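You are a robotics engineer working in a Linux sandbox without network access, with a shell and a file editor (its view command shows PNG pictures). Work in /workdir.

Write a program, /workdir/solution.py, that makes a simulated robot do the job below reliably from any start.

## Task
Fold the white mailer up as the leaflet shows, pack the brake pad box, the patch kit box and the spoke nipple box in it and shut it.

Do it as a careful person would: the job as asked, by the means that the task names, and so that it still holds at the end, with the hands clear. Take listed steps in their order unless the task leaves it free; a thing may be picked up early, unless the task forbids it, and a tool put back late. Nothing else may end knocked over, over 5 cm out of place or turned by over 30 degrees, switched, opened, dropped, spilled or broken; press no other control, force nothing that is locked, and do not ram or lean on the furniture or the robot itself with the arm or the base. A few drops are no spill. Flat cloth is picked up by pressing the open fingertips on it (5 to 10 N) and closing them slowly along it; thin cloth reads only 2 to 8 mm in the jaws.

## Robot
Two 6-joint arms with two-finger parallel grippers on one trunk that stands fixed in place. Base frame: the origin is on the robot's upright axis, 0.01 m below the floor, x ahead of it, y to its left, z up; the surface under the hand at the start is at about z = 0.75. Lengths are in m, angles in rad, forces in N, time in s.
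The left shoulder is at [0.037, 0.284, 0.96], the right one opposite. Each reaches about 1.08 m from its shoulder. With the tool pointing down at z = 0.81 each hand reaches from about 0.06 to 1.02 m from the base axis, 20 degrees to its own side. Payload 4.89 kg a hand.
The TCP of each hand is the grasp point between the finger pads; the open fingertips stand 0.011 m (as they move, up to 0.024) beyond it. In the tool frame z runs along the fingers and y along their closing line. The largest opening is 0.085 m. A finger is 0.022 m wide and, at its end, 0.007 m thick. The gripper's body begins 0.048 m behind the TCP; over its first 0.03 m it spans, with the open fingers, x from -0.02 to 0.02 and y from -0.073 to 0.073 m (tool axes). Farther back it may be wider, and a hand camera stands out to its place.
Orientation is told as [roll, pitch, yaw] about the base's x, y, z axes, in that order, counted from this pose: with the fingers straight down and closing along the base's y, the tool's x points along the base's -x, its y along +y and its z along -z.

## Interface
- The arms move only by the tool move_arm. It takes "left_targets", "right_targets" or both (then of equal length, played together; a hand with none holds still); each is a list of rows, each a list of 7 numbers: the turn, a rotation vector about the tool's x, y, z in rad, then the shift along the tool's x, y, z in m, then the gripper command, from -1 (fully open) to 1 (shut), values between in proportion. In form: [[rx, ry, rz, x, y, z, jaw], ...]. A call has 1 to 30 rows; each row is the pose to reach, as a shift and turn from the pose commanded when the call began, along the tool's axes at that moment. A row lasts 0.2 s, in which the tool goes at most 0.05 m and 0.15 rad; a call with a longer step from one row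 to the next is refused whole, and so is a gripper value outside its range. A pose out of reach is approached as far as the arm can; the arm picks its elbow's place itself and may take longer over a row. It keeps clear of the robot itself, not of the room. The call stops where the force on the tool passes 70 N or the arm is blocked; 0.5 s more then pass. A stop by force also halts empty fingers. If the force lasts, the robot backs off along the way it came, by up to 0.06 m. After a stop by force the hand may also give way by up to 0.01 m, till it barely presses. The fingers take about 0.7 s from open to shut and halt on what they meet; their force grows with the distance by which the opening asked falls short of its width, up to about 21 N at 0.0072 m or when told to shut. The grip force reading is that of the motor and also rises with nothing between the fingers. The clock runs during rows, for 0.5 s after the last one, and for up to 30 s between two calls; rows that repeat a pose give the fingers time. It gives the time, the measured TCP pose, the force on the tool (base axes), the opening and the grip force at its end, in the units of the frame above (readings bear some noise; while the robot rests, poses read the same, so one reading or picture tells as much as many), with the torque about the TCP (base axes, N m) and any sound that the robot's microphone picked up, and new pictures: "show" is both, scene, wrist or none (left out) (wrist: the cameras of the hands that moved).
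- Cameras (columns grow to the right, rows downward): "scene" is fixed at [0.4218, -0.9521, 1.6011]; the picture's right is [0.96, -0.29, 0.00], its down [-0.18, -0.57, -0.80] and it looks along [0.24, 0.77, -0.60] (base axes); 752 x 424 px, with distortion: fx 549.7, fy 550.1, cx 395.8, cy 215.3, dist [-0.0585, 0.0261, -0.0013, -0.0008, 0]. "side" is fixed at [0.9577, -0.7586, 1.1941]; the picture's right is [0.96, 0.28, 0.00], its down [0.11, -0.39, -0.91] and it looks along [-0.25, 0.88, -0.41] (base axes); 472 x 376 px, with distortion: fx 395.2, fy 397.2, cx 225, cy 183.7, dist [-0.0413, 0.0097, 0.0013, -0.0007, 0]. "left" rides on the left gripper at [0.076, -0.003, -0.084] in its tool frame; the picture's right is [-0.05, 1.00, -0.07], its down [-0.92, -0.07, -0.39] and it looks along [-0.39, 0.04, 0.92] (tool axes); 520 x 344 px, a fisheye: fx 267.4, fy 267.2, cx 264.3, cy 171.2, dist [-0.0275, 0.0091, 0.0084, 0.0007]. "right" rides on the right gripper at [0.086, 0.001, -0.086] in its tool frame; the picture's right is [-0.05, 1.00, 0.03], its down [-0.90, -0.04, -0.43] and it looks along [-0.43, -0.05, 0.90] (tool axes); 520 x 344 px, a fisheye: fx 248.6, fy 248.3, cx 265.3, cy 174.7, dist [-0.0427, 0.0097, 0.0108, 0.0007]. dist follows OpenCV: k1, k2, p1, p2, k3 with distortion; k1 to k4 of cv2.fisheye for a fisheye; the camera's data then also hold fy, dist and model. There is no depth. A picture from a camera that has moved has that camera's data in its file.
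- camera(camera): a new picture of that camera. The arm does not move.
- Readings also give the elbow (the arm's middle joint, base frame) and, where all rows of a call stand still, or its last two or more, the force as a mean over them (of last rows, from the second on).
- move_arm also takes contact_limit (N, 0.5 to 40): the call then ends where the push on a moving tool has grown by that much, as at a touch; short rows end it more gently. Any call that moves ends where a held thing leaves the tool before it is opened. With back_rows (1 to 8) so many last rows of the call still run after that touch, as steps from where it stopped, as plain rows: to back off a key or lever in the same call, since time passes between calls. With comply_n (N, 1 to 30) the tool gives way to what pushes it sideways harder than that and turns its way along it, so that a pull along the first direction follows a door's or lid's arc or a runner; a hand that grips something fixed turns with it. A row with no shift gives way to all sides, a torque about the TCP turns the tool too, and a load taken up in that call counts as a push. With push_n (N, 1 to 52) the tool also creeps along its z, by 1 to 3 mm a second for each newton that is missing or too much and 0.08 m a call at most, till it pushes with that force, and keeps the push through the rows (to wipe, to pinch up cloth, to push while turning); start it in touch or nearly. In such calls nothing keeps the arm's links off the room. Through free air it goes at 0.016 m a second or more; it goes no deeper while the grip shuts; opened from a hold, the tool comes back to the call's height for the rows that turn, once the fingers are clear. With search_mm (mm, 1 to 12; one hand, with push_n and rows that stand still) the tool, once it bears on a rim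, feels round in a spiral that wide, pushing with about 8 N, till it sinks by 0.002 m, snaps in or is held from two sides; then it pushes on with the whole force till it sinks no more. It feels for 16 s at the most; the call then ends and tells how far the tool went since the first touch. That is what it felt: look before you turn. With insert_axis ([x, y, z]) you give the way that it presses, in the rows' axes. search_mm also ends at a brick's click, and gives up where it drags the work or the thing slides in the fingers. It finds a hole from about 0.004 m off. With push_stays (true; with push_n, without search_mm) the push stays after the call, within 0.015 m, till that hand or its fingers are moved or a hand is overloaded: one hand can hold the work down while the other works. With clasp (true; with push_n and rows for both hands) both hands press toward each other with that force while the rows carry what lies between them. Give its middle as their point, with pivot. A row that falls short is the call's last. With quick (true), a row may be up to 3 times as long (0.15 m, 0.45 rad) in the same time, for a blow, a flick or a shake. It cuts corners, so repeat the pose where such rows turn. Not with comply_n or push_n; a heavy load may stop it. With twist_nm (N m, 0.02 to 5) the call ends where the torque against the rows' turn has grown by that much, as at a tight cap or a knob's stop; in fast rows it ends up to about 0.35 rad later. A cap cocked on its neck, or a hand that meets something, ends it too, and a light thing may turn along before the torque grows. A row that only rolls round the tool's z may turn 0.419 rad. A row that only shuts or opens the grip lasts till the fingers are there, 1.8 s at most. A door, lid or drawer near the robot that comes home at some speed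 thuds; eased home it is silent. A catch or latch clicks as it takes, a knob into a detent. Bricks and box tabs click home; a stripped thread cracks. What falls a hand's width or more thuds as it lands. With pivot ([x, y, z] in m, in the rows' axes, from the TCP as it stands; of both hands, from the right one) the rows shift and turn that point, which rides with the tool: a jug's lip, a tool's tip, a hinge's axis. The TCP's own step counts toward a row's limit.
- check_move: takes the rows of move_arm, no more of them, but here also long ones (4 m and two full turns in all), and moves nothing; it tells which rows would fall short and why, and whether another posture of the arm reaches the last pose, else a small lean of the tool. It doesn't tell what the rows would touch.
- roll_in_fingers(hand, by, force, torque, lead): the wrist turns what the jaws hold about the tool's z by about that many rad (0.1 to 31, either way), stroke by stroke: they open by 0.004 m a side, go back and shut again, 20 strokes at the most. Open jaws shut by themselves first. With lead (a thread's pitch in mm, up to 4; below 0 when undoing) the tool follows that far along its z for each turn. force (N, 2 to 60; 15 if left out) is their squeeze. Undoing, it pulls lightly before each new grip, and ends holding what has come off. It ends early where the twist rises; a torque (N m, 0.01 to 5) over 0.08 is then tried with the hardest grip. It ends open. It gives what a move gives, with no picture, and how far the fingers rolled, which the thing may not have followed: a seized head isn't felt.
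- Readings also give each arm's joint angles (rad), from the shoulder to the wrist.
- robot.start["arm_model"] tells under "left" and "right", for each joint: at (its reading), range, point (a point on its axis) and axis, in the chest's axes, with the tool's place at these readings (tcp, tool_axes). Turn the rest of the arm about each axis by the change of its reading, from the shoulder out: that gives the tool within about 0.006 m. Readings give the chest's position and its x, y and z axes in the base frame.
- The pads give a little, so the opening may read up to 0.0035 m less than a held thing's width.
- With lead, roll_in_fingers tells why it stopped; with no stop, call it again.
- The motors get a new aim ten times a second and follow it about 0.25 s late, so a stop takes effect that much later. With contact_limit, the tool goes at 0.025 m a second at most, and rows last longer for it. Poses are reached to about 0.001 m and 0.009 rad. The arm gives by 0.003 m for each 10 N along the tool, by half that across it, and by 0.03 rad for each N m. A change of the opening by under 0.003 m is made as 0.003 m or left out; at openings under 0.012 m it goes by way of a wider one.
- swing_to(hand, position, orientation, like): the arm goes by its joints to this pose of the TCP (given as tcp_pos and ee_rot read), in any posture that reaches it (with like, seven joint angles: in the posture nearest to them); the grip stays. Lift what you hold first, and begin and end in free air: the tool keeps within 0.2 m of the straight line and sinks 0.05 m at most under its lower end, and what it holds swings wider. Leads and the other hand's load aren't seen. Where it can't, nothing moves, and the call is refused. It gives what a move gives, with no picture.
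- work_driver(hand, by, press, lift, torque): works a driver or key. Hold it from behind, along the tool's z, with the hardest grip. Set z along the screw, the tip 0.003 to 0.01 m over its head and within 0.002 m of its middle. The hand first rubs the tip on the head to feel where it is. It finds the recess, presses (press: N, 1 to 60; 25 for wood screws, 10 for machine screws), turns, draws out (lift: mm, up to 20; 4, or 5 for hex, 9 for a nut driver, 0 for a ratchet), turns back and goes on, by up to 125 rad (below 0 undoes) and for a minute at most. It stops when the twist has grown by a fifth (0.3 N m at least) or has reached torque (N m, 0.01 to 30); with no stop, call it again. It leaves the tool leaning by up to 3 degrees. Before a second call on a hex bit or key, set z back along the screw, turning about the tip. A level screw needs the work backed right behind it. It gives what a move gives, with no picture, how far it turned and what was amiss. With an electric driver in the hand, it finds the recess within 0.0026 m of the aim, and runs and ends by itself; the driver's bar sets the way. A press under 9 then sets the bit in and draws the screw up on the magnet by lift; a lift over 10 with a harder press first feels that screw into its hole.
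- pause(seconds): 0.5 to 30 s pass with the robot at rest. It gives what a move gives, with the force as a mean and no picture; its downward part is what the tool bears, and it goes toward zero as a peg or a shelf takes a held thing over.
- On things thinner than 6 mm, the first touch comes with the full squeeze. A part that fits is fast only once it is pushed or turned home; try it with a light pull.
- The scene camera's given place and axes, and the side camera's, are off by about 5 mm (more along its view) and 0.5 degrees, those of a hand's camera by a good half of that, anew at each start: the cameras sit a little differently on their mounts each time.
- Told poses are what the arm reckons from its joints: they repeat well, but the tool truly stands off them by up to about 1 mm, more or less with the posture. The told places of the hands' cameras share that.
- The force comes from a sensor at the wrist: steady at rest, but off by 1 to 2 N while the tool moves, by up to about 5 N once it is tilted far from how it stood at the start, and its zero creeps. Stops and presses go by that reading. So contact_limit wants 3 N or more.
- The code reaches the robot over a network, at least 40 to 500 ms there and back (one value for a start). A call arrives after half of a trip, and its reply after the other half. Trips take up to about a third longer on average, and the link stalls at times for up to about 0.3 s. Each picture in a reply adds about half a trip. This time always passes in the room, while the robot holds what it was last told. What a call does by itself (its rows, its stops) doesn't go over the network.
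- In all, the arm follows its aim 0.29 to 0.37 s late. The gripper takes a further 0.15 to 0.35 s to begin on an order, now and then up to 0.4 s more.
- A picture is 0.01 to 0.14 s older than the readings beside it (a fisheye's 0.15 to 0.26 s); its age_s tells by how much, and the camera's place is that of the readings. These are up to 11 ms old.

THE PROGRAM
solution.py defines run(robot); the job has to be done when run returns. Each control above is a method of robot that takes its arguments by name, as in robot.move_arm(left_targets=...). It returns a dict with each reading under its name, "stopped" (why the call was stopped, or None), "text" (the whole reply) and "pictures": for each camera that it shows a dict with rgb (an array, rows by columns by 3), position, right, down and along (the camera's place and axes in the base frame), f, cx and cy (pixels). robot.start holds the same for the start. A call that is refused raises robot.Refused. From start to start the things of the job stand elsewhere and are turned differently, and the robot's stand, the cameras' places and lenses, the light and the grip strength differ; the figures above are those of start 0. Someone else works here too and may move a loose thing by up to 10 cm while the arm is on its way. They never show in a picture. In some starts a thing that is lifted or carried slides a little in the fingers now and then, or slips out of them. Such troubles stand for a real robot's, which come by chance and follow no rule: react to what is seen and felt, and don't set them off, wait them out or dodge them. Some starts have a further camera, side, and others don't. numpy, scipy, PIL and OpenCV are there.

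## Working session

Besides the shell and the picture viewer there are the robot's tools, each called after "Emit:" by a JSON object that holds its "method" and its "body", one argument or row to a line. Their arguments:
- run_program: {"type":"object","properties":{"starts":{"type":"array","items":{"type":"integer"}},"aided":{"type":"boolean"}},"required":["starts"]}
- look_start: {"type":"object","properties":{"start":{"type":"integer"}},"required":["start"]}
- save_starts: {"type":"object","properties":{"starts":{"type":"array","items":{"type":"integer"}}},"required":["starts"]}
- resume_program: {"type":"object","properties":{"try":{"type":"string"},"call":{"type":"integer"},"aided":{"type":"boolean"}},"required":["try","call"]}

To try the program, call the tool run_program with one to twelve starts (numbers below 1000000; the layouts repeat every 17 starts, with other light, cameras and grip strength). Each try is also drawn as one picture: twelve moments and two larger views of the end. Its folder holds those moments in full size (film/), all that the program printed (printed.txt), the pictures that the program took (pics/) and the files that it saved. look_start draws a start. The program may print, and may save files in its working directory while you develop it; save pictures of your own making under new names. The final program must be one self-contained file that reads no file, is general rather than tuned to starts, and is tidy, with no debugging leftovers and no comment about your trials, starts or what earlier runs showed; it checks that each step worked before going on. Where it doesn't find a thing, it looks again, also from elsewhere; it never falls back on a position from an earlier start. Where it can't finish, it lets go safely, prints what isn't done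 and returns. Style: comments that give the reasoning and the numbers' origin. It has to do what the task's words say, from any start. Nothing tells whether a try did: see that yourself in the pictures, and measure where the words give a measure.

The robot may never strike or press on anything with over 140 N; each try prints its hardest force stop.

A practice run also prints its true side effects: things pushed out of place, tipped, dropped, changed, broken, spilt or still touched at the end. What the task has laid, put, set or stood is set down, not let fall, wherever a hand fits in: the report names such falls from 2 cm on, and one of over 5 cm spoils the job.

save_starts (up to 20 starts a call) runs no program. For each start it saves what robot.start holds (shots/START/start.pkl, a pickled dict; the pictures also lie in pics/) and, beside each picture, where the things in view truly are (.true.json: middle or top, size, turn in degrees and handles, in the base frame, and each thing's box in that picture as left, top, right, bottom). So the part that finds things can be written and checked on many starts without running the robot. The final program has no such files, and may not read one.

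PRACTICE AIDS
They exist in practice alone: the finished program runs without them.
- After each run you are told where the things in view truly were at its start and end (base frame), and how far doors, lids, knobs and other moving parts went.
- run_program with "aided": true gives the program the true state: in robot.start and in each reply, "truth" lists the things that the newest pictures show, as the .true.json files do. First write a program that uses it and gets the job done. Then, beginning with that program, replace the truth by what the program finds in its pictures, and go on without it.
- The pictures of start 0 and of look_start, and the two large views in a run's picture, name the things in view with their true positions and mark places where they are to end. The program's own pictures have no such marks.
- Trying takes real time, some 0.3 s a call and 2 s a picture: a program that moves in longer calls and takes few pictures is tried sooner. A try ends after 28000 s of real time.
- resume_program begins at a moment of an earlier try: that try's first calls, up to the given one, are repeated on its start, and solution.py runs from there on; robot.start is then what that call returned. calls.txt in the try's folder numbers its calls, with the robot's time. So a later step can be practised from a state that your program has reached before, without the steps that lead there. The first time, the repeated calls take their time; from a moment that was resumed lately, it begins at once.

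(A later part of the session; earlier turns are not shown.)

```bash
cd /workdir && cat src/a_geom.py src/c_arms.py
```

```text
"""Folds a flat mailer blank into a box, packs three cartons in it and shuts it.

The hand cameras follow the mailer with a jointed model of its die cut. So every fold is
measured after it is made, and is made again if it didn't stay. The blank weighs next to
nothing, so one hand holds it whenever the other one works on it.

Lengths are in mm, angles in degrees and forces in N, except where the robot is addressed.
Moves are planned in the mailer's own frame, so that they hold wherever it lies: its origin
is on the table under the floor's middle, x runs toward the lid, y to the left and z up.
"""

import re
from functools import partial
from itertools import product

import cv2
import numpy as np
from scipy.spatial.transform import Rotation

LEFT, RIGHT = 1, -1             # a side is also the sign of its y
BACK, FRONT = 1, -1             # an end is also the sign of its x
SIDE = {LEFT: "left", RIGHT: "right"}
END = {BACK: "back", FRONT: "front"}
X, Y, UP = np.eye(3)

# The die cut, measured from crease to crease in rectified pictures of the flat blank.
HALF_DEPTH, HALF_WIDTH = 56.3, 93.4     # of the floor
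WALL = 65.1                             # the height of the walls
LID, HALF_LID = 109.5, 82.1             # the lid's length, and half its width
BOARD = 3                               # the card's thickness
FACE = BOARD / 2                        # creases lie halfway through it, this far from a face

# The grippers, from the robot's description.
OPEN = 85                               # the widest gap
HALF_PAD, FINGER = 11, 7                # half a finger's width, and its thickness


# ---------------------------------------------------------------- shapes

def vec(*values):
    return np.array(values, float)


def sin(angle):
    return np.sin(np.radians(angle))


def cos(angle):
    return np.cos(np.radians(angle))


def about(axis, angle):
    """The matrix that turns by this angle about a unit axis."""
    return cv2.Rodrigues(np.radians(angle) * np.asarray(axis, float))[0]


def span(first, last, step):
    """Evenly spaced values from first to last, at most a step apart."""
    return np.linspace(first, last, int(np.ceil(abs(last - first) / step)) + 1)


class Slab:
    """A convex outline with a thickness, and points along its edges."""

    def __init__(self, outline, thickness, step):
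        corners = np.array([(x, y, 0) for x, y in outline], float)
        points, tangents = [], []
        normals, limits = [UP, -UP], [thickness / 2] * 2
        for a, b in zip(corners, np.roll(corners, -1, axis=0)):
            length = np.linalg.norm(b - a)
            count = int(round(length / step))
            for i, face in product(range(count), (1, -1)):
                points.append(a + (b - a) * (i + 0.5) / count + face * thickness / 2 * UP)
                tangents.append((b - a) / length)
            normal = np.cross(b - a, UP) / length
            normals.append(normal * np.sign(normal @ (a - corners.mean(0))))
            limits.append(normals[-1] @ a)
        self.points, self.tangents = np.array(points), np.array(tangents)
        # The solid is a shade smaller than its edges, so it can't hide those that face us.
        self.normals, self.limits = np.array(normals), np.array(limits) - thickness / 50

    def hides(self, eye, points):
        """Which of the points lie behind the slab, all in the slab's own frame."""
        rate = (points - eye) @ self.normals.T + 1e-12
        crossing = (self.limits - self.normals @ eye) / rate
        enters = np.where(rate < 0, crossing, 0).max(1)
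        leaves = np.where(rate > 0, crossing, 1).min(1)
        return enters < leaves


def blank_panels():
    """The blank as {name: (parent, point of the crease, way out from it, slab)}.

    The outlines are those of the die cut as it lies flat, in the mailer's frame. A side wall
    has three panels: the outer wall, its narrow top, and the inner wall that is rolled in.
    """
    def rectangle(x0, x1, y0, y1):
        return [(x0, y0), (x1, y0), (x1, y1), (x0, y1)]

    lid_start, lid_end = HALF_DEPTH + WALL, HALF_DEPTH + WALL + LID
    flap_half = [(lid_end, 77), (270, 77), (284, 71), (290, 57)]
    rows = [("floor", None, 0, X, rectangle(-HALF_DEPTH, HALF_DEPTH, -HALF_WIDTH, HALF_WIDTH)),
            ("front", "floor", HALF_DEPTH, -X, rectangle(-121, -HALF_DEPTH, -90, 90)),
            ("back", "floor", HALF_DEPTH, X, rectangle(HALF_DEPTH, lid_start, -90, 90)),
            ("lid", "back", lid_start, X, rectangle(lid_start, lid_end, -HALF_LID, HALF_LID)),
            ("flap", "lid", lid_end, X, flap_half + [(x, -y) for x, y in flap_half[::-1]])]
    ear = [(60, 90), (60, 142), (103, 142), (117.5, 118), (118.8, 90)]
    wing = [(123.8, HALF_LID), (126, 92), (131.5, 104), (140.5, 116), (154, 128), (170, 138),
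            (205, 138), (224, HALF_LID)]
    for s, side in SIDE.items():
        for name, parent, crease, outline in (
                ("front ear", "front", 90, [(-x, y) for x, y in ear]),
                ("back ear", "back", 90, ear),
                ("wing", "lid", HALF_LID, wing),
                ("outer", "floor", HALF_WIDTH, rectangle(-58, 58, HALF_WIDTH, 158.3)),
                ("top", side + " outer", 158.3, rectangle(-53.5, 53.5, 158.3, 165.1)),
                ("inner", side + " top", 165.1,
                 [(-53.5, 165.1), (53.5, 165.1), (51, 227.8), (-51, 227.8)])):
            rows.append((f"{side} {name}", parent, crease, s * Y,
                         [(x, s * y) for x, y in outline]))
    return {name: (parent, crease * out, out, Slab(outline, BOARD, step=8))
            for name, parent, crease, out, outline in rows}


PANELS = blank_panels()
CUBE = Slab([(-0.5, -0.5), (0.5, -0.5), (0.5, 0.5), (-0.5, 0.5)], 1, step=0.1)


def mailer_parts(state):
    """The mailer as {name: (slab, axes, origin)} in the base frame.

    The state holds x, y and yaw of the floor, z of the table, and for each other panel
    the angle by which it is folded against its parent.
    """
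    parts = {}
    for name, (parent, crease, out, slab) in PANELS.items():
        if parent is None:
            axes, origin = about(UP, state["yaw"]), vec(state["x"], state["y"], state["z"] + FACE)
        else:
            _, base_axes, base_origin = parts[parent]
            axes = base_axes @ about((out[1], -out[0], 0), state[name])
            origin = base_origin + (base_axes - axes) @ crease
        parts[name] = slab, axes, origin
    return parts


def telling(parts):
    """Which edge points show as true edges: a crease that lies flat is only a soft band."""
    marks = {name: np.ones(len(slab.points), bool) for name, (slab, _, _) in parts.items()}
    for name, (parent, crease, out, _) in PANELS.items():
        if name in parts and parent in parts and parts[name][1][:, 2] @ parts[parent][1][:, 2] > 0.9:
            for panel in (name, parent):
                marks[panel] &= np.abs((parts[panel][0].points - crease) @ out) > 0.1
    return np.hstack(list(marks.values()))


def edges_of(parts):
    """Points on the parts' edges, and for each a second one 1 mm along its edge."""
    points = np.vstack([slab.points @ axes.T + origin for slab, axes, origin in parts.values()])
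    ways = np.vstack([slab.tangents @ axes.T for slab, axes, _ in parts.values()])
    return points, points + ways / np.linalg.norm(ways, axis=1, keepdims=True)


# ---------------------------------------------------------------- moving

class GiveUp(Exception):
    """The job can't be carried on."""


def tool(side, out=0, near=0, spin=0, swing=0):
    """The tool's axes. With no angles it points down and closes along y, camera in front.

    spin rolls the camera toward the hand's own side (at 90 the jaws close along x), out
    leans the wrist to that side, near leans it to the front, swing turns all that about z.
    """
    return (about(UP, side * swing) @ about(Y, -near) @ about(X, -side * out)
            @ about(UP, -side * spin) @ np.diag([-1.0, 1, -1]))


def tip_length(gap):
    """How far the fingertips stand beyond the TCP: 11 mm open, 24 mm shut, on links of 57 mm."""
    return np.sqrt(57.15 ** 2 - (gap / 2 - 5) ** 2) - 32.9


def hand_boxes(gap):
    """Boxes round a hand, as two opposite corners in the tool's axes from the fingertips.
    The last two are its camera and its wrist."""
    # Half the size along x; y from and to; the height over the tips from and to.
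    finger = [(12, gap / 2 - 1, gap / 2 + 9, 0, 40), (15, gap / 2 - 1, gap / 2 + 20, 38, 50),
              (20, gap / 3, gap / 2 + 30, 48, 66), (21, 0, 66 + gap / 10, 66, 100)]
    boxes = [((-x, f * y0, -z0), (x, f * y1, -z1)) for x, y0, y1, z0, z1 in finger for f in (1, -1)]
    return np.array(boxes + [((-56, -45, -100), (105, 45, -150)), ((-60, -60, -150), (60, 60, -330))])


def touches(pose, points):
    """Whether a hand at this pose would touch any of the points."""
    tip, axes, gap = pose
    local = (points - tip) @ axes
    return any(((local > box.min(0)) & (local < box.max(0))).all(1).any() for box in hand_boxes(gap))


def backed(pose, distance):
    """A pose drawn back along the fingers."""
    tip, axes, gap = pose
    return tip - distance * axes[:, 2], axes, gap


class Arms:
    """Both arms. A pose is (point between the fingertips, tool axes, gap of the jaws),
    given in the mailer's frame."""

    def __init__(self, robot):
        self.robot, self.reading = robot, robot.start
        self.origin, self.frame = np.zeros(3), np.eye(3)
        self.heard = ""
        self.aims = {s: self.read(s) for s in SIDE}     # TCP, axes and gap, in the base frame

    def read(self, side):
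        name = SIDE[side]
        axes = Rotation.from_euler("xyz", self.reading[name + "_ee_rot"]).as_matrix() @ tool(side)
        return 1000 * np.array(self.reading[name + "_tcp_pos"]), axes, self.gap(side)

    def gap(self, side):
        return 1000 * self.reading[SIDE[side] + "_finger_gap"]

    def force(self, side):
        return self.frame.T @ self.reading[SIDE[side] + "_contact_force"]

    def to_mailer(self, tcp, axes, gap):
        tip = tcp + tip_length(gap) * axes[:, 2]
        return self.frame.T @ (tip - self.origin), self.frame.T @ axes, gap

    def to_base(self, tip, axes, gap):
        axes = self.frame @ axes
        return self.origin + self.frame @ tip - tip_length(gap) * axes[:, 2], axes, gap

    def tip(self, side):
        return self.to_mailer(*self.read(side))[0]

    def pose(self, side, shift=0, gap=None):
        """The pose last asked for, shifted or with another gap."""
        tip, axes, old_gap = self.to_mailer(*self.aims[side])
        return tip + shift, axes, old_gap if gap is None else gap

    def anchor(self, *sides):
        """Rows are relative, so reckoning on from the measured pose takes out the arm's error."""
        for side in sides:
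            self.aims[side] = (*self.read(side)[:2], self.aims[side][2])

    def rows(self, side, poses, step):
        """A path cut into rows of at most step mm and 7.5 degrees, inside a row's limits."""
        rows, (tip, axes, gap) = [], self.pose(side)
        for next_tip, next_axes, next_gap in poses:
            turn = Rotation.from_matrix(axes.T @ next_axes).as_rotvec(degrees=True)
            count = max(np.linalg.norm(next_tip - tip) / step, np.linalg.norm(turn) / 7.5, 1)
            for k in np.linspace(0, 1, int(np.ceil(count)) + 1)[1:]:
                rows.append(self.to_base(tip + k * (next_tip - tip), axes @ about(turn, k),
                                         gap + k * (next_gap - gap)))
            tip, axes, gap = next_tip, next_axes, next_gap
        return rows

    def targets(self, side, rows):
        """Rows as the robot takes them: turns and shifts from the pose last asked for."""
        start, start_axes, _ = self.aims[side]
        table = [[*Rotation.from_matrix(start_axes.T @ axes).as_rotvec(),
                  *start_axes.T @ (tcp - start) / 1000, np.clip(1 - 2 * gap / OPEN, -1, 1)]
                 for tcp, axes, gap in rows]
        return {SIDE[side] + "_targets": np.array(table).tolist()}

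    def reaches(self, side, poses):
        rows = [self.to_base(*pose) for pose in poses]
        return "fall short" not in self.robot.check_move(**self.targets(side, rows))["text"]

    def move(self, side, poses, step=40, hold=0, laden=False, **options):
        """Follows a path, then holds still for some rows. Gives why it stopped, or None.

        step: mm for each row of 0.2 s; laden: a carton is held; options: those of move_arm.
        """
        rows = self.rows(side, poses, step)
        rows += rows[-1:] * hold
        while rows:
            batch = rows[:30]       # the most that a call takes
            self.reading = self.robot.move_arm(**self.targets(side, batch), **options)
            self.heard += str(self.reading.get("heard") or "")
            stopped = self.reading["stopped"]
            row = re.search(r"stopped in row (\d+)", self.reading["text"])
            done = min(int(row[1]), len(batch)) if row else len(batch)
            self.aims[side] = batch[done - 1]
            if stopped:
                self.anchor(*SIDE)
            elif "push_n" in options or self.shortfall(side) > 12:
                self.anchor(side)
            if stopped and (laden or "left the tool" not in self.reading["text"]):
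                return stopped
            rows = rows[done:]
            if stopped and rows:    # card that springs off a finger reads as a lost load: go on
                rows = self.rows(side, [self.to_mailer(*rows[0])], step) + rows[1:]
        return None

    def shortfall(self, side):
        """How far the tool is from its aim, beyond the 0.5 mm per N that arm and pads give."""
        distance = np.linalg.norm(self.read(side)[0] - self.aims[side][0])
        return distance - 0.5 * np.linalg.norm(self.force(side))

    def go(self, side, poses, step=40, within=1.5):
        """Moves through free air, and makes sure of having arrived."""
        for _ in range(3):
            if self.move(side, poses, step, hold=1):
                raise GiveUp(f"the {SIDE[side]} arm met something on its way")
            self.anchor(side)
            miss, poses = np.linalg.norm(self.pose(side)[0] - poses[-1][0]), poses[-1:]
            if miss < within:
                return
        if miss > within + 8:
            raise GiveUp(f"the {SIDE[side]} arm doesn't reach")

    def travel(self, side, poses, step=40):
        """Moves through free air to a place that needn't be hit exactly."""
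        self.go(side, poses, step, within=40)

    def feel(self, side, poses, step=5, limit=4):
        """Moves slowly, and tells whether a touch ended the move. The sensor's noise is 2 N."""
        return bool(self.move(side, poses, step, contact_limit=limit))

    def grip(self, side, gap):
        self.move(side, [self.pose(side, gap=gap)], hold=3)

    def press(self, side, force):
        """Presses straight down, and goes on pressing while the other hand works."""
        down = (self.aims[side][1].T @ -UP).tolist()
        self.move(side, [self.pose(side)], hold=4, push_n=force, push_stays=True, insert_axis=down)

    def wait(self, seconds):
        self.reading = self.robot.pause(seconds=seconds)

    def blocks(self, viewer):
        """Blocks round the parts of the hands that a hand's camera can see, as point clouds."""
        clouds = []
        for side in SIDE:
            tcp, axes, gap = self.read(side)
            for box in hand_boxes(gap)[:-2 if side == viewer else None]:
                grid = np.array(list(product(*np.linspace(*box, 3).T)))
                clouds.append(tcp + (grid + tip_length(gap) * UP) @ axes.T)
        return clouds
```

```bash
cd /workdir && sed -n 1,470p src/d_job.py
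```

```text
# ---------------------------------------------------------------- the job

def insist(what, act, done, tries=5):
    """Acts until the check is met. act is told which try it is, counted from 0."""
    for attempt in range(tries):
        if done():
            return
        act(attempt)
    if not done():
        raise GiveUp(what + " didn't work")


class Bench:
    """What is known of the things on the table, and the moves that all steps share.

    Throughout, s is the side of the hand that acts, and -s that of the other one.
    """

    def __init__(self, robot):
        self.robot, self.arms = robot, Arms(robot)
        self.mounts = {s: np.zeros(6) for s in SIDE}    # how each hand's camera is off
        self.whites = {}                                # the card's colour in each camera
        # The middle of the region in which the flat blank is looked for.
        self.mailer = {**dict.fromkeys(PANELS, 0.0), "x": 550, "y": 0, "z": 742, "yaw": 0}
        self.cartons, self.sizes = dict.fromkeys(CARTONS), dict.fromkeys(CARTONS)

    def view(self, side):
        picture = self.robot.camera(camera=SIDE[side])["pictures"][SIDE[side]]
        return View(picture, side, self.mounts[side], self.arms.blocks(side))

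    def adopt(self, state):
        """Takes this as the mailer's state, and so as the frame of all further moves."""
        self.mailer = state
        # The soft pads first bear on a surface 0.8 mm below where the pictures put it.
        self.arms.origin = vec(state["x"], state["y"], state["z"] - 0.8)
        self.arms.frame = about(UP, state["yaw"])

    def on(self, panel, point, angle=None):
        """Where a point of the flat blank is now, or would be with its panel at this angle."""
        state = {**self.mailer, "x": 0, "y": 0, "z": 0, "yaw": 0}
        if angle is not None:
            state[panel] = angle
        _, axes, origin = mailer_parts(state)[panel]
        return origin + axes @ point

    def aloft(self, point, axes):
        """A pose for looking. It goes by the robot's axes, however the mailer is turned."""
        return self.arms.frame.T @ point, self.arms.frame.T @ axes, OPEN

    def park(self, s, *way):
        """Out of the other hand's way, with the whole mailer in view."""
        self.arms.travel(s, [*way, self.aloft(vec(-40, s * 200, 190), tool(s, out=25, spin=60))])

    def look(self, s, expected=None):
        """Measures the mailer from the hand's parking place.

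        expected: {panel: (least, likely, greatest angle)} for the folds just worked.
        """
        expected = expected or {}
        state = {**self.mailer, **{name: angles[1] for name, angles in expected.items()}}
        ranges = {name: angles[::2] for name, angles in expected.items()}
        self.park(s)
        views = [self.view(s)]
        fit = track_mailer(views, state, ranges)
        if fit is None:         # look again, from higher up and from another way
            self.arms.travel(s, [self.aloft(vec(-40, s * 150, 260), tool(s, out=10, spin=30))])
            fit = track_mailer(views + [self.view(s)], state, ranges)
            self.park(s)
        if fit is None:
            raise GiveUp("the mailer can't be made out")
        self.adopt(fit)

    def find_blank(self):
        """Finds the flat blank, and uses it as a chart to calibrate both hand cameras."""
        for x in (None, 400, 550):      # from where the hands stand, then from high over the table
            if x:
                self.adopt({**self.mailer, "x": 550, "y": 0, "yaw": 0})
                for s in SIDE:
                    self.mounts[s][:] = 0
                    self.arms.travel(s, [(vec(x - 550, s * 170, 330), tool(s), OPEN)])
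            views = [self.view(s) for s in SIDE]
            state = search(views, mailer_parts, self.mailer, 260, 10, span(-60, 60, 3.3))
            if self.calibrate(views, state) and self.calibrate(self.circle(), self.mailer):
                return
        raise GiveUp("the mailer can't be found")

    def circle(self):
        """Views from ways far apart, which tell a camera's error from the blank's place."""
        views = []
        for s in SIDE:
            self.park(s)
        for s in SIDE:
            for y, spin in ((50, 110), (20, -45)):
                self.arms.travel(s, [(vec(20, s * y, 140), tool(s, spin=spin), OPEN)])
                views.append(self.view(s))
            self.park(s)
            views.append(self.view(s))
        return views

    def calibrate(self, views, state):
        """Fits the blank and the cameras' mounts together; tells whether all views agree."""
        state = refine(views, mailer_parts, state, dict(x=20, y=20, z=15, yaw=5),
                       widths=(6, 4, 2.5, 1.5, 1, 1), calibrate=True)
        parts = mailer_parts(state)
        results = [match([view], parts) for view in views]
        if quality(views, parts) < 0.3 or any(total < 0.25 * count - 10 for total, count in results):
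            return False
        self.adopt(state)
        spots = np.array(list(product(span(-40, 200, 20), span(-70, 70, 20), [3])))
        for view in views:
            cells = view.cell(view.project(spots @ self.arms.frame.T + self.arms.origin))
            self.whites[view.hand] = np.median(view.rgb[cells], axis=0) + 1
        return True

    def local(self, carton):
        """A carton's x, y and turn in the mailer's frame; the turn between -90 and 90."""
        x, y, _ = self.arms.frame.T @ (vec(carton["x"], carton["y"], 0) - self.arms.origin)
        return x, y, (carton["yaw"] - self.mailer["yaw"] + 90) % 180 - 90

    def inside(self, carton):
        x, y, _ = self.local(carton)
        return abs(x) < HALF_DEPTH and abs(y) < HALF_WIDTH - BOARD

    def level(self, point):
        """The height of what a carton at this point lies on: the mailer's floor or the table."""
        inside = point is not None and self.inside(dict(x=point[0], y=point[1], yaw=0))
        return self.mailer["z"] + BOARD * inside

    def spot(self, s, names, view=None):
        """Looks for cartons from where the hand is; tells whether all of them were seen."""
        view = view or self.view(s)
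        for name in names:
            self.cartons[name] = find_carton(view, self.whites[s], name, self.level,
                                             self.cartons[name], self.sizes[name])
        return all(self.cartons[name] for name in names)

    def survey(self, names):
        """Looks over the table from one place after another until these cartons are found."""
        # The blank's side walls reach out 230 mm, so the first look is just beyond them.
        places = list(product(((20, 290), (-20, 40), (150, 290), (-90, 290), (20, 420)), SIDE))
        while missing := [name for name in names if not self.cartons[name]]:
            if not places:
                raise GiveUp("the " + " and the ".join(missing) + " can't be found")
            (x, y), s = places.pop(0)
            pose = self.aloft(vec(x, s * y, 260), tool(s))
            if self.arms.reaches(s, [pose]):
                self.arms.travel(s, [self.arms.pose(s, 70 * UP), pose])
                self.spot(s, missing)
                self.park(s, self.aloft(vec(-40, s * 200, 260), tool(s)))

    def handy(self, poses, first):
        """The side whose arm reaches all of poses(side), the first one by preference."""
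        return next((s for s in (first, -first) if self.arms.reaches(s, poses(s))), first)

    def pin(self, s, pose, force):
        """Holds the mailer down with the fingertips, from a pose just over it."""
        self.arms.go(s, [(pose[0] + 60 * UP, *pose[1:])], within=5)
        self.arms.go(s, [pose], step=20, within=5)
        self.arms.press(s, force)

    def hold_front(self, s):
        """Pinches the front wall, leaning outward to leave the room over the box free."""
        tip, axes = vec(-57, s * 22, 38), tool(s, out=35, spin=90)
        if np.linalg.norm(self.arms.tip(s) - tip) < 5:
            return
        self.arms.go(s, [backed((tip, axes, 40), 90)], within=5)
        self.arms.go(s, [(tip, axes, 40)])
        self.arms.grip(s, 0)
        # Card that is clamped between a hard pinch and the table chatters, so lift it a little.
        self.arms.move(s, [(tip + vec(0.7, 0, 1.5), axes, 0)], hold=1)

    def hold_side(self, s):
        """Two fingertips on a side wall's outer edge hold the box and leave the lid its way."""
        self.pin(s, (vec(0, s * 96, 72), tool(s, out=30, spin=90), 75), 14)

    def let_go(self, s, gap=None):
        """Ends a hold. It rises first, so as not to drag the mailer while the arm unloads."""
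        if gap:
            self.arms.grip(s, gap)
        lifted = self.arms.pose(s, 12 * UP)
        self.arms.travel(s, [lifted, backed(lifted, 45)], step=20)


class Folder(Bench):
    """Steps 2 to 5 of the leaflet: walls, ears, side walls and their rolled inner walls.

    A crease keeps a bit over half of the angle that it was bent by. So a panel that was lifted
    to square settles at 30 to 45 degrees, which lets a finger get behind it, and a fold that
    has to stand square by itself is bent by 150 degrees or more.
    """

    def lift_edge(self, s, crease, out, radius, pad, push, force, shrink):
        """Raises a flat panel, under which no finger fits, by friction on its cut edge.

        A pad pushes the edge toward the crease and follows the edge's arc up to square.
        crease: a point of it; out: from there to the edge; push: the way the pad pushes;
        pad: (touching point from the tip, tool axes, gap); shrink: what the panel bows by.
        """
        arms, (offset, axes, gap) = self.arms, pad
        start = crease + radius * out - offset - 5 * push
        # Coming from over the panel, the finger nudges aside a carton that lies in its place.
        arms.travel(s, [(start - 20 * out + 70 * UP, axes, gap)])
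        arms.go(s, [(start + reach * out + 10 * UP, axes, gap) for reach in (-20, -20, -5, 6, 6, 0)], step=20)
        zero = arms.force(s)
        # The fingertip has to ride on the table, or it slips over the 3 mm edge.
        if arms.feel(s, [(start - 1.5 * UP, axes, gap)], step=3, limit=3) and arms.tip(s)[2] > 8:
            return arms.travel(s, [arms.pose(s, 70 * UP)])
        for _ in range(4):
            load = (arms.force(s) - zero)[2]
            if load > 1.5:
                break
            arms.move(s, [arms.pose(s, 0.35 * (load - 3) * UP)], hold=2)
        if arms.tip(s)[2] < -2:         # beyond the table's edge, so go by the pictures
            arms.go(s, [(start + 0.7 * UP, axes, gap)], within=0.6)
        low = arms.tip(s)[2]

        def bear_on():
            for _ in range(6):
                felt = arms.force(s) - zero
                missing = force + felt @ push + 0.4 * max(felt[2], 0)    # less the table's friction
                if missing < 1:
                    break
                arms.move(s, [arms.pose(s, min(3, 0.3 + missing / 2.5) * push)], hold=2)

        if arms.move(s, [arms.pose(s, 6 * push)], step=1, hold=2):      # a stop frees the holder too
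            return arms.travel(s, [arms.pose(s, 70 * UP + 10 * out)])
        bear_on()
        # Leaving the table upsets the push, so it is set once more 2 mm up.
        arms.move(s, [arms.pose(s, (2 + 0.5 * max((arms.force(s) - zero)[2], 0)) * UP)], step=1, hold=2)
        if (zero - arms.force(s)) @ push > force / 4:
            bear_on()
        first = np.degrees((arms.tip(s)[2] - low) / radius)
        spoke = radius - 0.4 * force                                 # arms give 0.4 mm per N
        centre = arms.pose(s)[0] - spoke * (out * cos(first) + UP * sin(first))

        def arc(angle):
            length = spoke - shrink * min(1, angle / 30)
            return centre + length * (out * cos(angle) + UP * sin(angle)), axes, gap

        arms.move(s, [arc(first + (90 - first) * k * k) for k in span(0.04, 1, 0.04)], hold=2)
        arms.move(s, [arc(a) for a in span(85, 50, 7)])              # ease it back
        away = 15 * (out * cos(50) + UP * sin(50))
        arms.travel(s, [arms.pose(s, away), arms.pose(s, away + 35 * UP)], step=15)

    @staticmethod
    def wing_pad(s):
        """The far pad of the open jaws, set square to the rear edge of the lid's wing."""
        axes = about(UP, s * 10) @ tool(s, near=-2.5, spin=90)
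        return OPEN / 2 * s * axes[:, 1], axes, OPEN

    def lift_back(self, s, attempt):
        """The back wall comes up with the lid, which is lifted by its wing.

        The wing's rear edge lies 162.5 mm from the crease and slants by 19 degrees. The crease
        resists with about 1.5 N there, which a push of 6.5 N carries by friction twice over.
        """
        self.pin(-s, (vec(-20, s * 25, 9), tool(-s, out=30, spin=90), 0), 30)
        self.lift_edge(s, vec(HALF_DEPTH, s * 103, 0), X, 162.5, self.wing_pad(s),
                       vec(-cos(19), -s * sin(19), 0), 6.5 + attempt % 3, shrink=-0.5)
        self.let_go(-s)
        self.look(s, {"back": (0, 35, 50), "lid": (-10, 1, 25)})

    def behind_front(self, s, angle):
        """The side of the shut fingers on the front wall's outside, 13 mm past its edge and
        clear of the thumb notch."""
        point = self.on("front", vec(-108, s * 45, -FACE), angle) - HALF_PAD * X
        return point + (angle < 90) * 13 * vec(-cos(angle), 0, sin(angle) - 1), tool(s), 0

    def lift_front(self, s):
        """The front wall is too short a lever for friction. So one hand tips the blank back by
        its lid, and presses it flat again with the other hand in the way of the front edge."""
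        arms, back = self.arms, self.mailer["back"]

        def over(reach, angle):         # on the lid or on the floor, as they turn about the back crease
            tip = vec(HALF_DEPTH + reach * cos(angle), s * 30, 9 + abs(reach) * sin(angle))
            return tip, tool(-s, out=30, near=12 * (reach > 0), spin=90), 0

        def behind(angle, height=-2):   # a little low, since the blank slides back a bit
            return backed(self.behind_front(s, angle), height)

        tipping = [over(90, a) for a in span(back + 12, 6, 2)]
        arms.go(-s, [backed(tipping[0], 60), tipping[0]], within=3)
        arms.move(-s, tipping, hold=2)
        tip, axes, gap = behind(back + 18, 20)
        arms.travel(s, [(tip + vec(-25, s * 25, 130), axes, gap)])
        arms.go(s, [(tip + x * X, axes, gap) for x in (-25, -25, 0)], step=20)
        # Pressing close to the crease takes some 17 N, which also keeps the blank from sliding.
        arms.move(-s, tipping[::-2] + [over(-30, a) for a in (70, *span(back + 8, 3, 3))])
        # The edge sinks by a pad's length. The finger follows it in steps that are too
        # small to pull the floor away from under the other hand.
        for height in (13, 6, -2):
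            arms.move(s, [behind(back + 18, height)], step=4)
            arms.move(-s, [arms.pose(-s, -2 * UP)])
        arms.press(-s, 30)
        arms.move(s, [behind(a) for a in span(back + 18, 90, 5)], hold=2)
        arms.move(s, [behind(a) for a in span(85, 35, 7)])
        arms.travel(s, [arms.pose(s, 70 * UP)])
        self.let_go(-s)
        self.look(s, {"front": (0, 43, 60), "back": (10, back, 45)})

    @staticmethod
    def bent_ears(wall):
        """An overbent wall's ears meet the flat side walls, which bend them outward."""
        return {f"{side} {wall} ear": (-24, -11, 0) for side in SIDE.values()}

    def overbend_back(self, s):
        """Bends the back wall forward to 155 degrees, with the upright lid as a connecting rod."""
        arms, axes = self.arms, tool(s, spin=90)

        def behind(angle):      # the far pad reaches 13 mm past the wing's rear edge
            edge = vec(HALF_DEPTH + 163 * cos(angle) + FACE * sin(angle), s * 110, 163 * sin(angle))
            return edge - vec(OPEN / 2, 0, 13.5 + FACE * cos(angle)), axes, OPEN

        def rod(wall, lid=90, gap=0):   # astride the middle of the wing, 70 mm up the lid
            tip = vec(HALF_DEPTH + WALL * cos(wall) + 70 * cos(lid), s * 110,
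                      FACE + WALL * sin(wall) + 70 * sin(lid))
            return tip, tool(s, near=lid - 90, spin=90), gap

        # The lid makes up 0.6 of the way to that edge. Begin 7 degrees short of it.
        first = self.mailer["back"] + 0.6 * self.mailer["lid"] - 7
        arms.go(s, [backed(behind(first), 110), behind(first)], within=3)
        arms.move(s, [behind(a) for a in span(first, 90, 5)])
        arms.move(s, [arms.pose(s, -12 * UP), (rod(90)[0] - 8 * X, axes, 22)], step=6, hold=1)
        arms.move(s, [rod(90)], step=3, hold=3)
        arms.move(s, [rod(a) for a in (*span(95, 135, 5), *span(137, 155, 2))])
        arms.wait(12)           # the crease creeps while it is held
        # The lid was bent backward meanwhile: a nod forward leaves it leaning just off the box.
        arms.move(s, [rod(a) for a in span(150, 90, 7)] + [rod(90, 100)], hold=2)
        arms.move(s, [rod(90, 85)] + [rod(90, 85, gap) for gap in span(0, 60, 8)], hold=2)
        arms.travel(s, [arms.pose(s, 50 * UP), arms.pose(s, vec(-60, s * 50, 55))])
        self.look(s, {"back": (60, 86, 100), "lid": (-30, -7, 15), **self.bent_ears("back")})

    def overbend_front(self, s):
        """Pushes the front wall over until its ears meet the side walls, and holds it there."""
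        behind = partial(self.behind_front, s)
        first = max(self.mailer["front"] - 18, 18)
        start = (behind(first)[0] - 3 * X, tool(s), 0)
        self.arms.go(s, [backed(start, 90), start], within=3)
        self.arms.move(s, [behind(a) for a in (*span(first, 135, 7.5), *span(138, 150, 3))])
        self.arms.wait(15)
        self.arms.travel(s, [behind(a) for a in span(140, 60, 10)] + [backed(behind(60), 70)])
        self.look(s, {"front": (40, 85, 100), **self.bent_ears("front")})

    def raise_walls(self):
        """Step 2. The hand on whose side the lid lies does the work, if it reaches."""
        def rear_poses(s):
            offset, axes, gap = self.wing_pad(s)
            return [(vec(228, s * 105, z) - offset, axes, gap) for z in (70, 0)]

        m = self.mailer
        s = self.handy(rear_poses, LEFT if m["y"] + 175 * sin(m["yaw"]) > 0 else RIGHT)
        insist("lifting the back wall", lambda attempt: self.lift_back(s, attempt),
               lambda: self.mailer["back"] > 24, tries=8)
        insist("lifting the front wall", lambda _: self.lift_front(s), lambda: self.mailer["front"] > 25)
        # The holder moves out to a side wall, for the two walls now sweep over the floor.
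        self.pin(-s, (vec(0, -s * 190, 7), tool(-s, out=15, spin=90), OPEN), 25)
        insist("raising the back wall", lambda _: self.overbend_back(s), lambda: self.mailer["back"] > 76)
        insist("raising the front wall", lambda _: self.overbend_front(s), lambda: self.mailer["front"] > 72)
        self.let_go(-s)
        self.park(-s)

    def square_up(self):
        """Slides the mailer, clear of the cartons, to where the hands can lean out on both
        sides of it: square to the robot and 520 mm or more ahead of it. It goes back by
        140 mm at most, which is still well inside where its lid lay."""
        self.survey(list(CARTONS))
        points = np.vstack([edges_of(carton_parts(carton))[0] for carton in self.cartons.values()])
        now = vec(self.mailer["x"], self.mailer["y"], self.mailer["yaw"])

        def cost(path):         # 58 by 230 mm is half of what the floor and flat side walls cover
            rooms = [(np.abs((points - vec(x, y, 0)) @ about(UP, yaw))[:, :2] - (58, 230)).max(1).min()
                     for x, y, yaw in path]
            x, y, yaw = path[-1]
            return abs(x - 520) + 0.3 * abs(y) + 4 * abs(yaw) + 2 * sum(max(20 - room, 0) for room in rooms)

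        # The powers let the sideways shift and the turn come before or after the shift back.
        path = min(([now + k ** vec(1, *powers) * change for k in span(0.1, 1, 0.1)]
                    for change in product(span(0, 140, 20), span(-80, 80, 20), span(0, -now[2], 8))
                    for powers in product((0.4, 2), repeat=2)), key=cost)
        self.arms.travel(LEFT, [self.arms.pose(LEFT, 80 * UP)])
        self.hold_front(RIGHT)
        hold, places = self.arms.pose(RIGHT), []
        for x, y, yaw in path:
            self.adopt({**self.mailer, "x": x, "y": y, "yaw": yaw})
            places.append(self.arms.to_base(*hold))
        self.arms.move(RIGHT, [self.arms.to_mailer(*place) for place in places], step=8, hold=1)

    def fold_ear(self, s, end, attempt):
        """Sweeps an ear inward with the side of the shut fingers, 38 mm from its crease."""
        name = f"{SIDE[s]} {END[end]} ear"

        def behind(angle):
            height = 18 if end == BACK else 35      # low at the back, to pass under the wing
            point = vec(end * (HALF_DEPTH + height), s * 128, -FACE - HALF_PAD)
            tip = self.on(name, point, angle) - FACE * UP
            # Under the lid's wing the hand leans out, and swings round to the front as it goes.
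            share = np.clip((angle - 25) / 125, 0, 1)
            return tip, tool(s, 40 - 20 * share, 0, 90, 90 * share) if end == BACK else tool(s), 0

        if end == BACK:
            start = (behind(0)[0] + 25 * X, *behind(0)[1:])
            self.arms.go(s, [backed(start, 130), start], within=3)
        else:
            self.arms.go(s, [backed(behind(-20), 70), behind(-20)], within=3)
        self.arms.move(s, [behind(a) for a in span(-10, 160 + 4 * attempt, 10)], hold=10)
        self.arms.move(s, [behind(a) for a in span(150, 60, 10)])
        self.arms.travel(s, [backed(behind(60), 85)])
        self.look(s, {**self.leaning(), name: (0, 87, 110)})

    def leaning(self):
        """How the back wall and the lid may stand after a push."""
        return {"back": (62, self.mailer["back"], 95), "lid": (-25, self.mailer["lid"], 20)}

    def fold_ears(self, s):
        """Step 3, on one side. The rising side wall takes an ear the last few degrees."""
        for end in END:
            name = f"{SIDE[s]} {END[end]} ear"
            insist("folding the " + name, lambda attempt: self.fold_ear(s, end, attempt),
                   lambda: self.mailer[name] > 74)

    @staticmethod
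    def side_angles(s, outer, top, inner):
        return {f"{SIDE[s]} outer": outer, f"{SIDE[s]} top": top, f"{SIDE[s]} inner": inner}

    def lift_side(self, s):
        """Step 4 begins at the inner wall's cut edge, 134.4 mm from the floor's crease."""
        def lift(attempt):
            pad = -HALF_PAD * s * Y, tool(s, spin=90), 0
            self.lift_edge(s, vec(0, s * HALF_WIDTH, 0), s * Y, 134.4, pad, -s * Y, 5 + attempt, shrink=1.5)
            self.look(s, self.side_angles(s, (0, 36, 57), (0, 7, 30), (0, 1, 9)))

        insist(f"lifting the {SIDE[s]} wall", lift, lambda: self.mailer[f"{SIDE[s]} outer"] > 20)

    def erect_back(self, s):
        """Pushes the back wall upright by the lid's wing: a leaning wall lifts its ears, and
        the side walls can't roll over them."""
        def behind(x, z):
            return vec(x - OPEN / 2, s * 110, z), tool(s, spin=90), OPEN

        def push(attempt):
            x, _, z = self.on("lid", vec(215, 0, 0))       # level with the wing's upper edge
            self.arms.go(s, [behind(x + 22, 200), behind(x + 22, min(z - 14, 140))], within=5)
            self.arms.move(s, [behind(48 - 5 * attempt, 140)], step=10, hold=5 + 20 * attempt)
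            self.arms.move(s, [behind(95, 140)], step=5)
            self.arms.travel(s, [behind(95, 200)])
            self.mailer["back"] = 85
            self.look(s, self.leaning())

        insist("setting the back wall upright", push, lambda: self.mailer["back"] > 83.5)

    def roll_side(self, s):
        """Stands a side wall up and rolls its inner wall over the ears, between open jaws."""
        arms, gap = self.arms, 52

        def inner_finger_at(y, z):      # its back pushes the wall's outer face
            return vec(-3, s * (y + FINGER + gap / 2), z), tool(s), gap

        def raising(angle):             # 13 mm past the cut edge, while all three panels are in line
            return inner_finger_at(HALF_WIDTH + FACE + 138 * cos(angle), 134 * sin(angle) - 13.5)

        def tipping(angle):             # 47 mm up the inner wall; two creases share the bend
            return inner_finger_at(HALF_WIDTH - 6.9 * sin(angle / 2) - 47 * sin(angle) + FACE * cos(angle),
                                   66.4 + 6.9 * cos(angle / 2) + 47 * cos(angle) + FACE * sin(angle))

        def astride(z, gap):            # the outer finger runs just clear of the wall's top
            lean = min(6, 0.35 * (gap - 10))
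            return vec(-3, s * (94 - 0.4 * gap + (68 - z) * sin(lean)), z), tool(s, out=-lean), gap

        def cradling(angle):            # astride a wall that leans outward
            hinge, axes = vec(0, s * HALF_WIDTH, FACE), tool(s, out=90 - angle)
```

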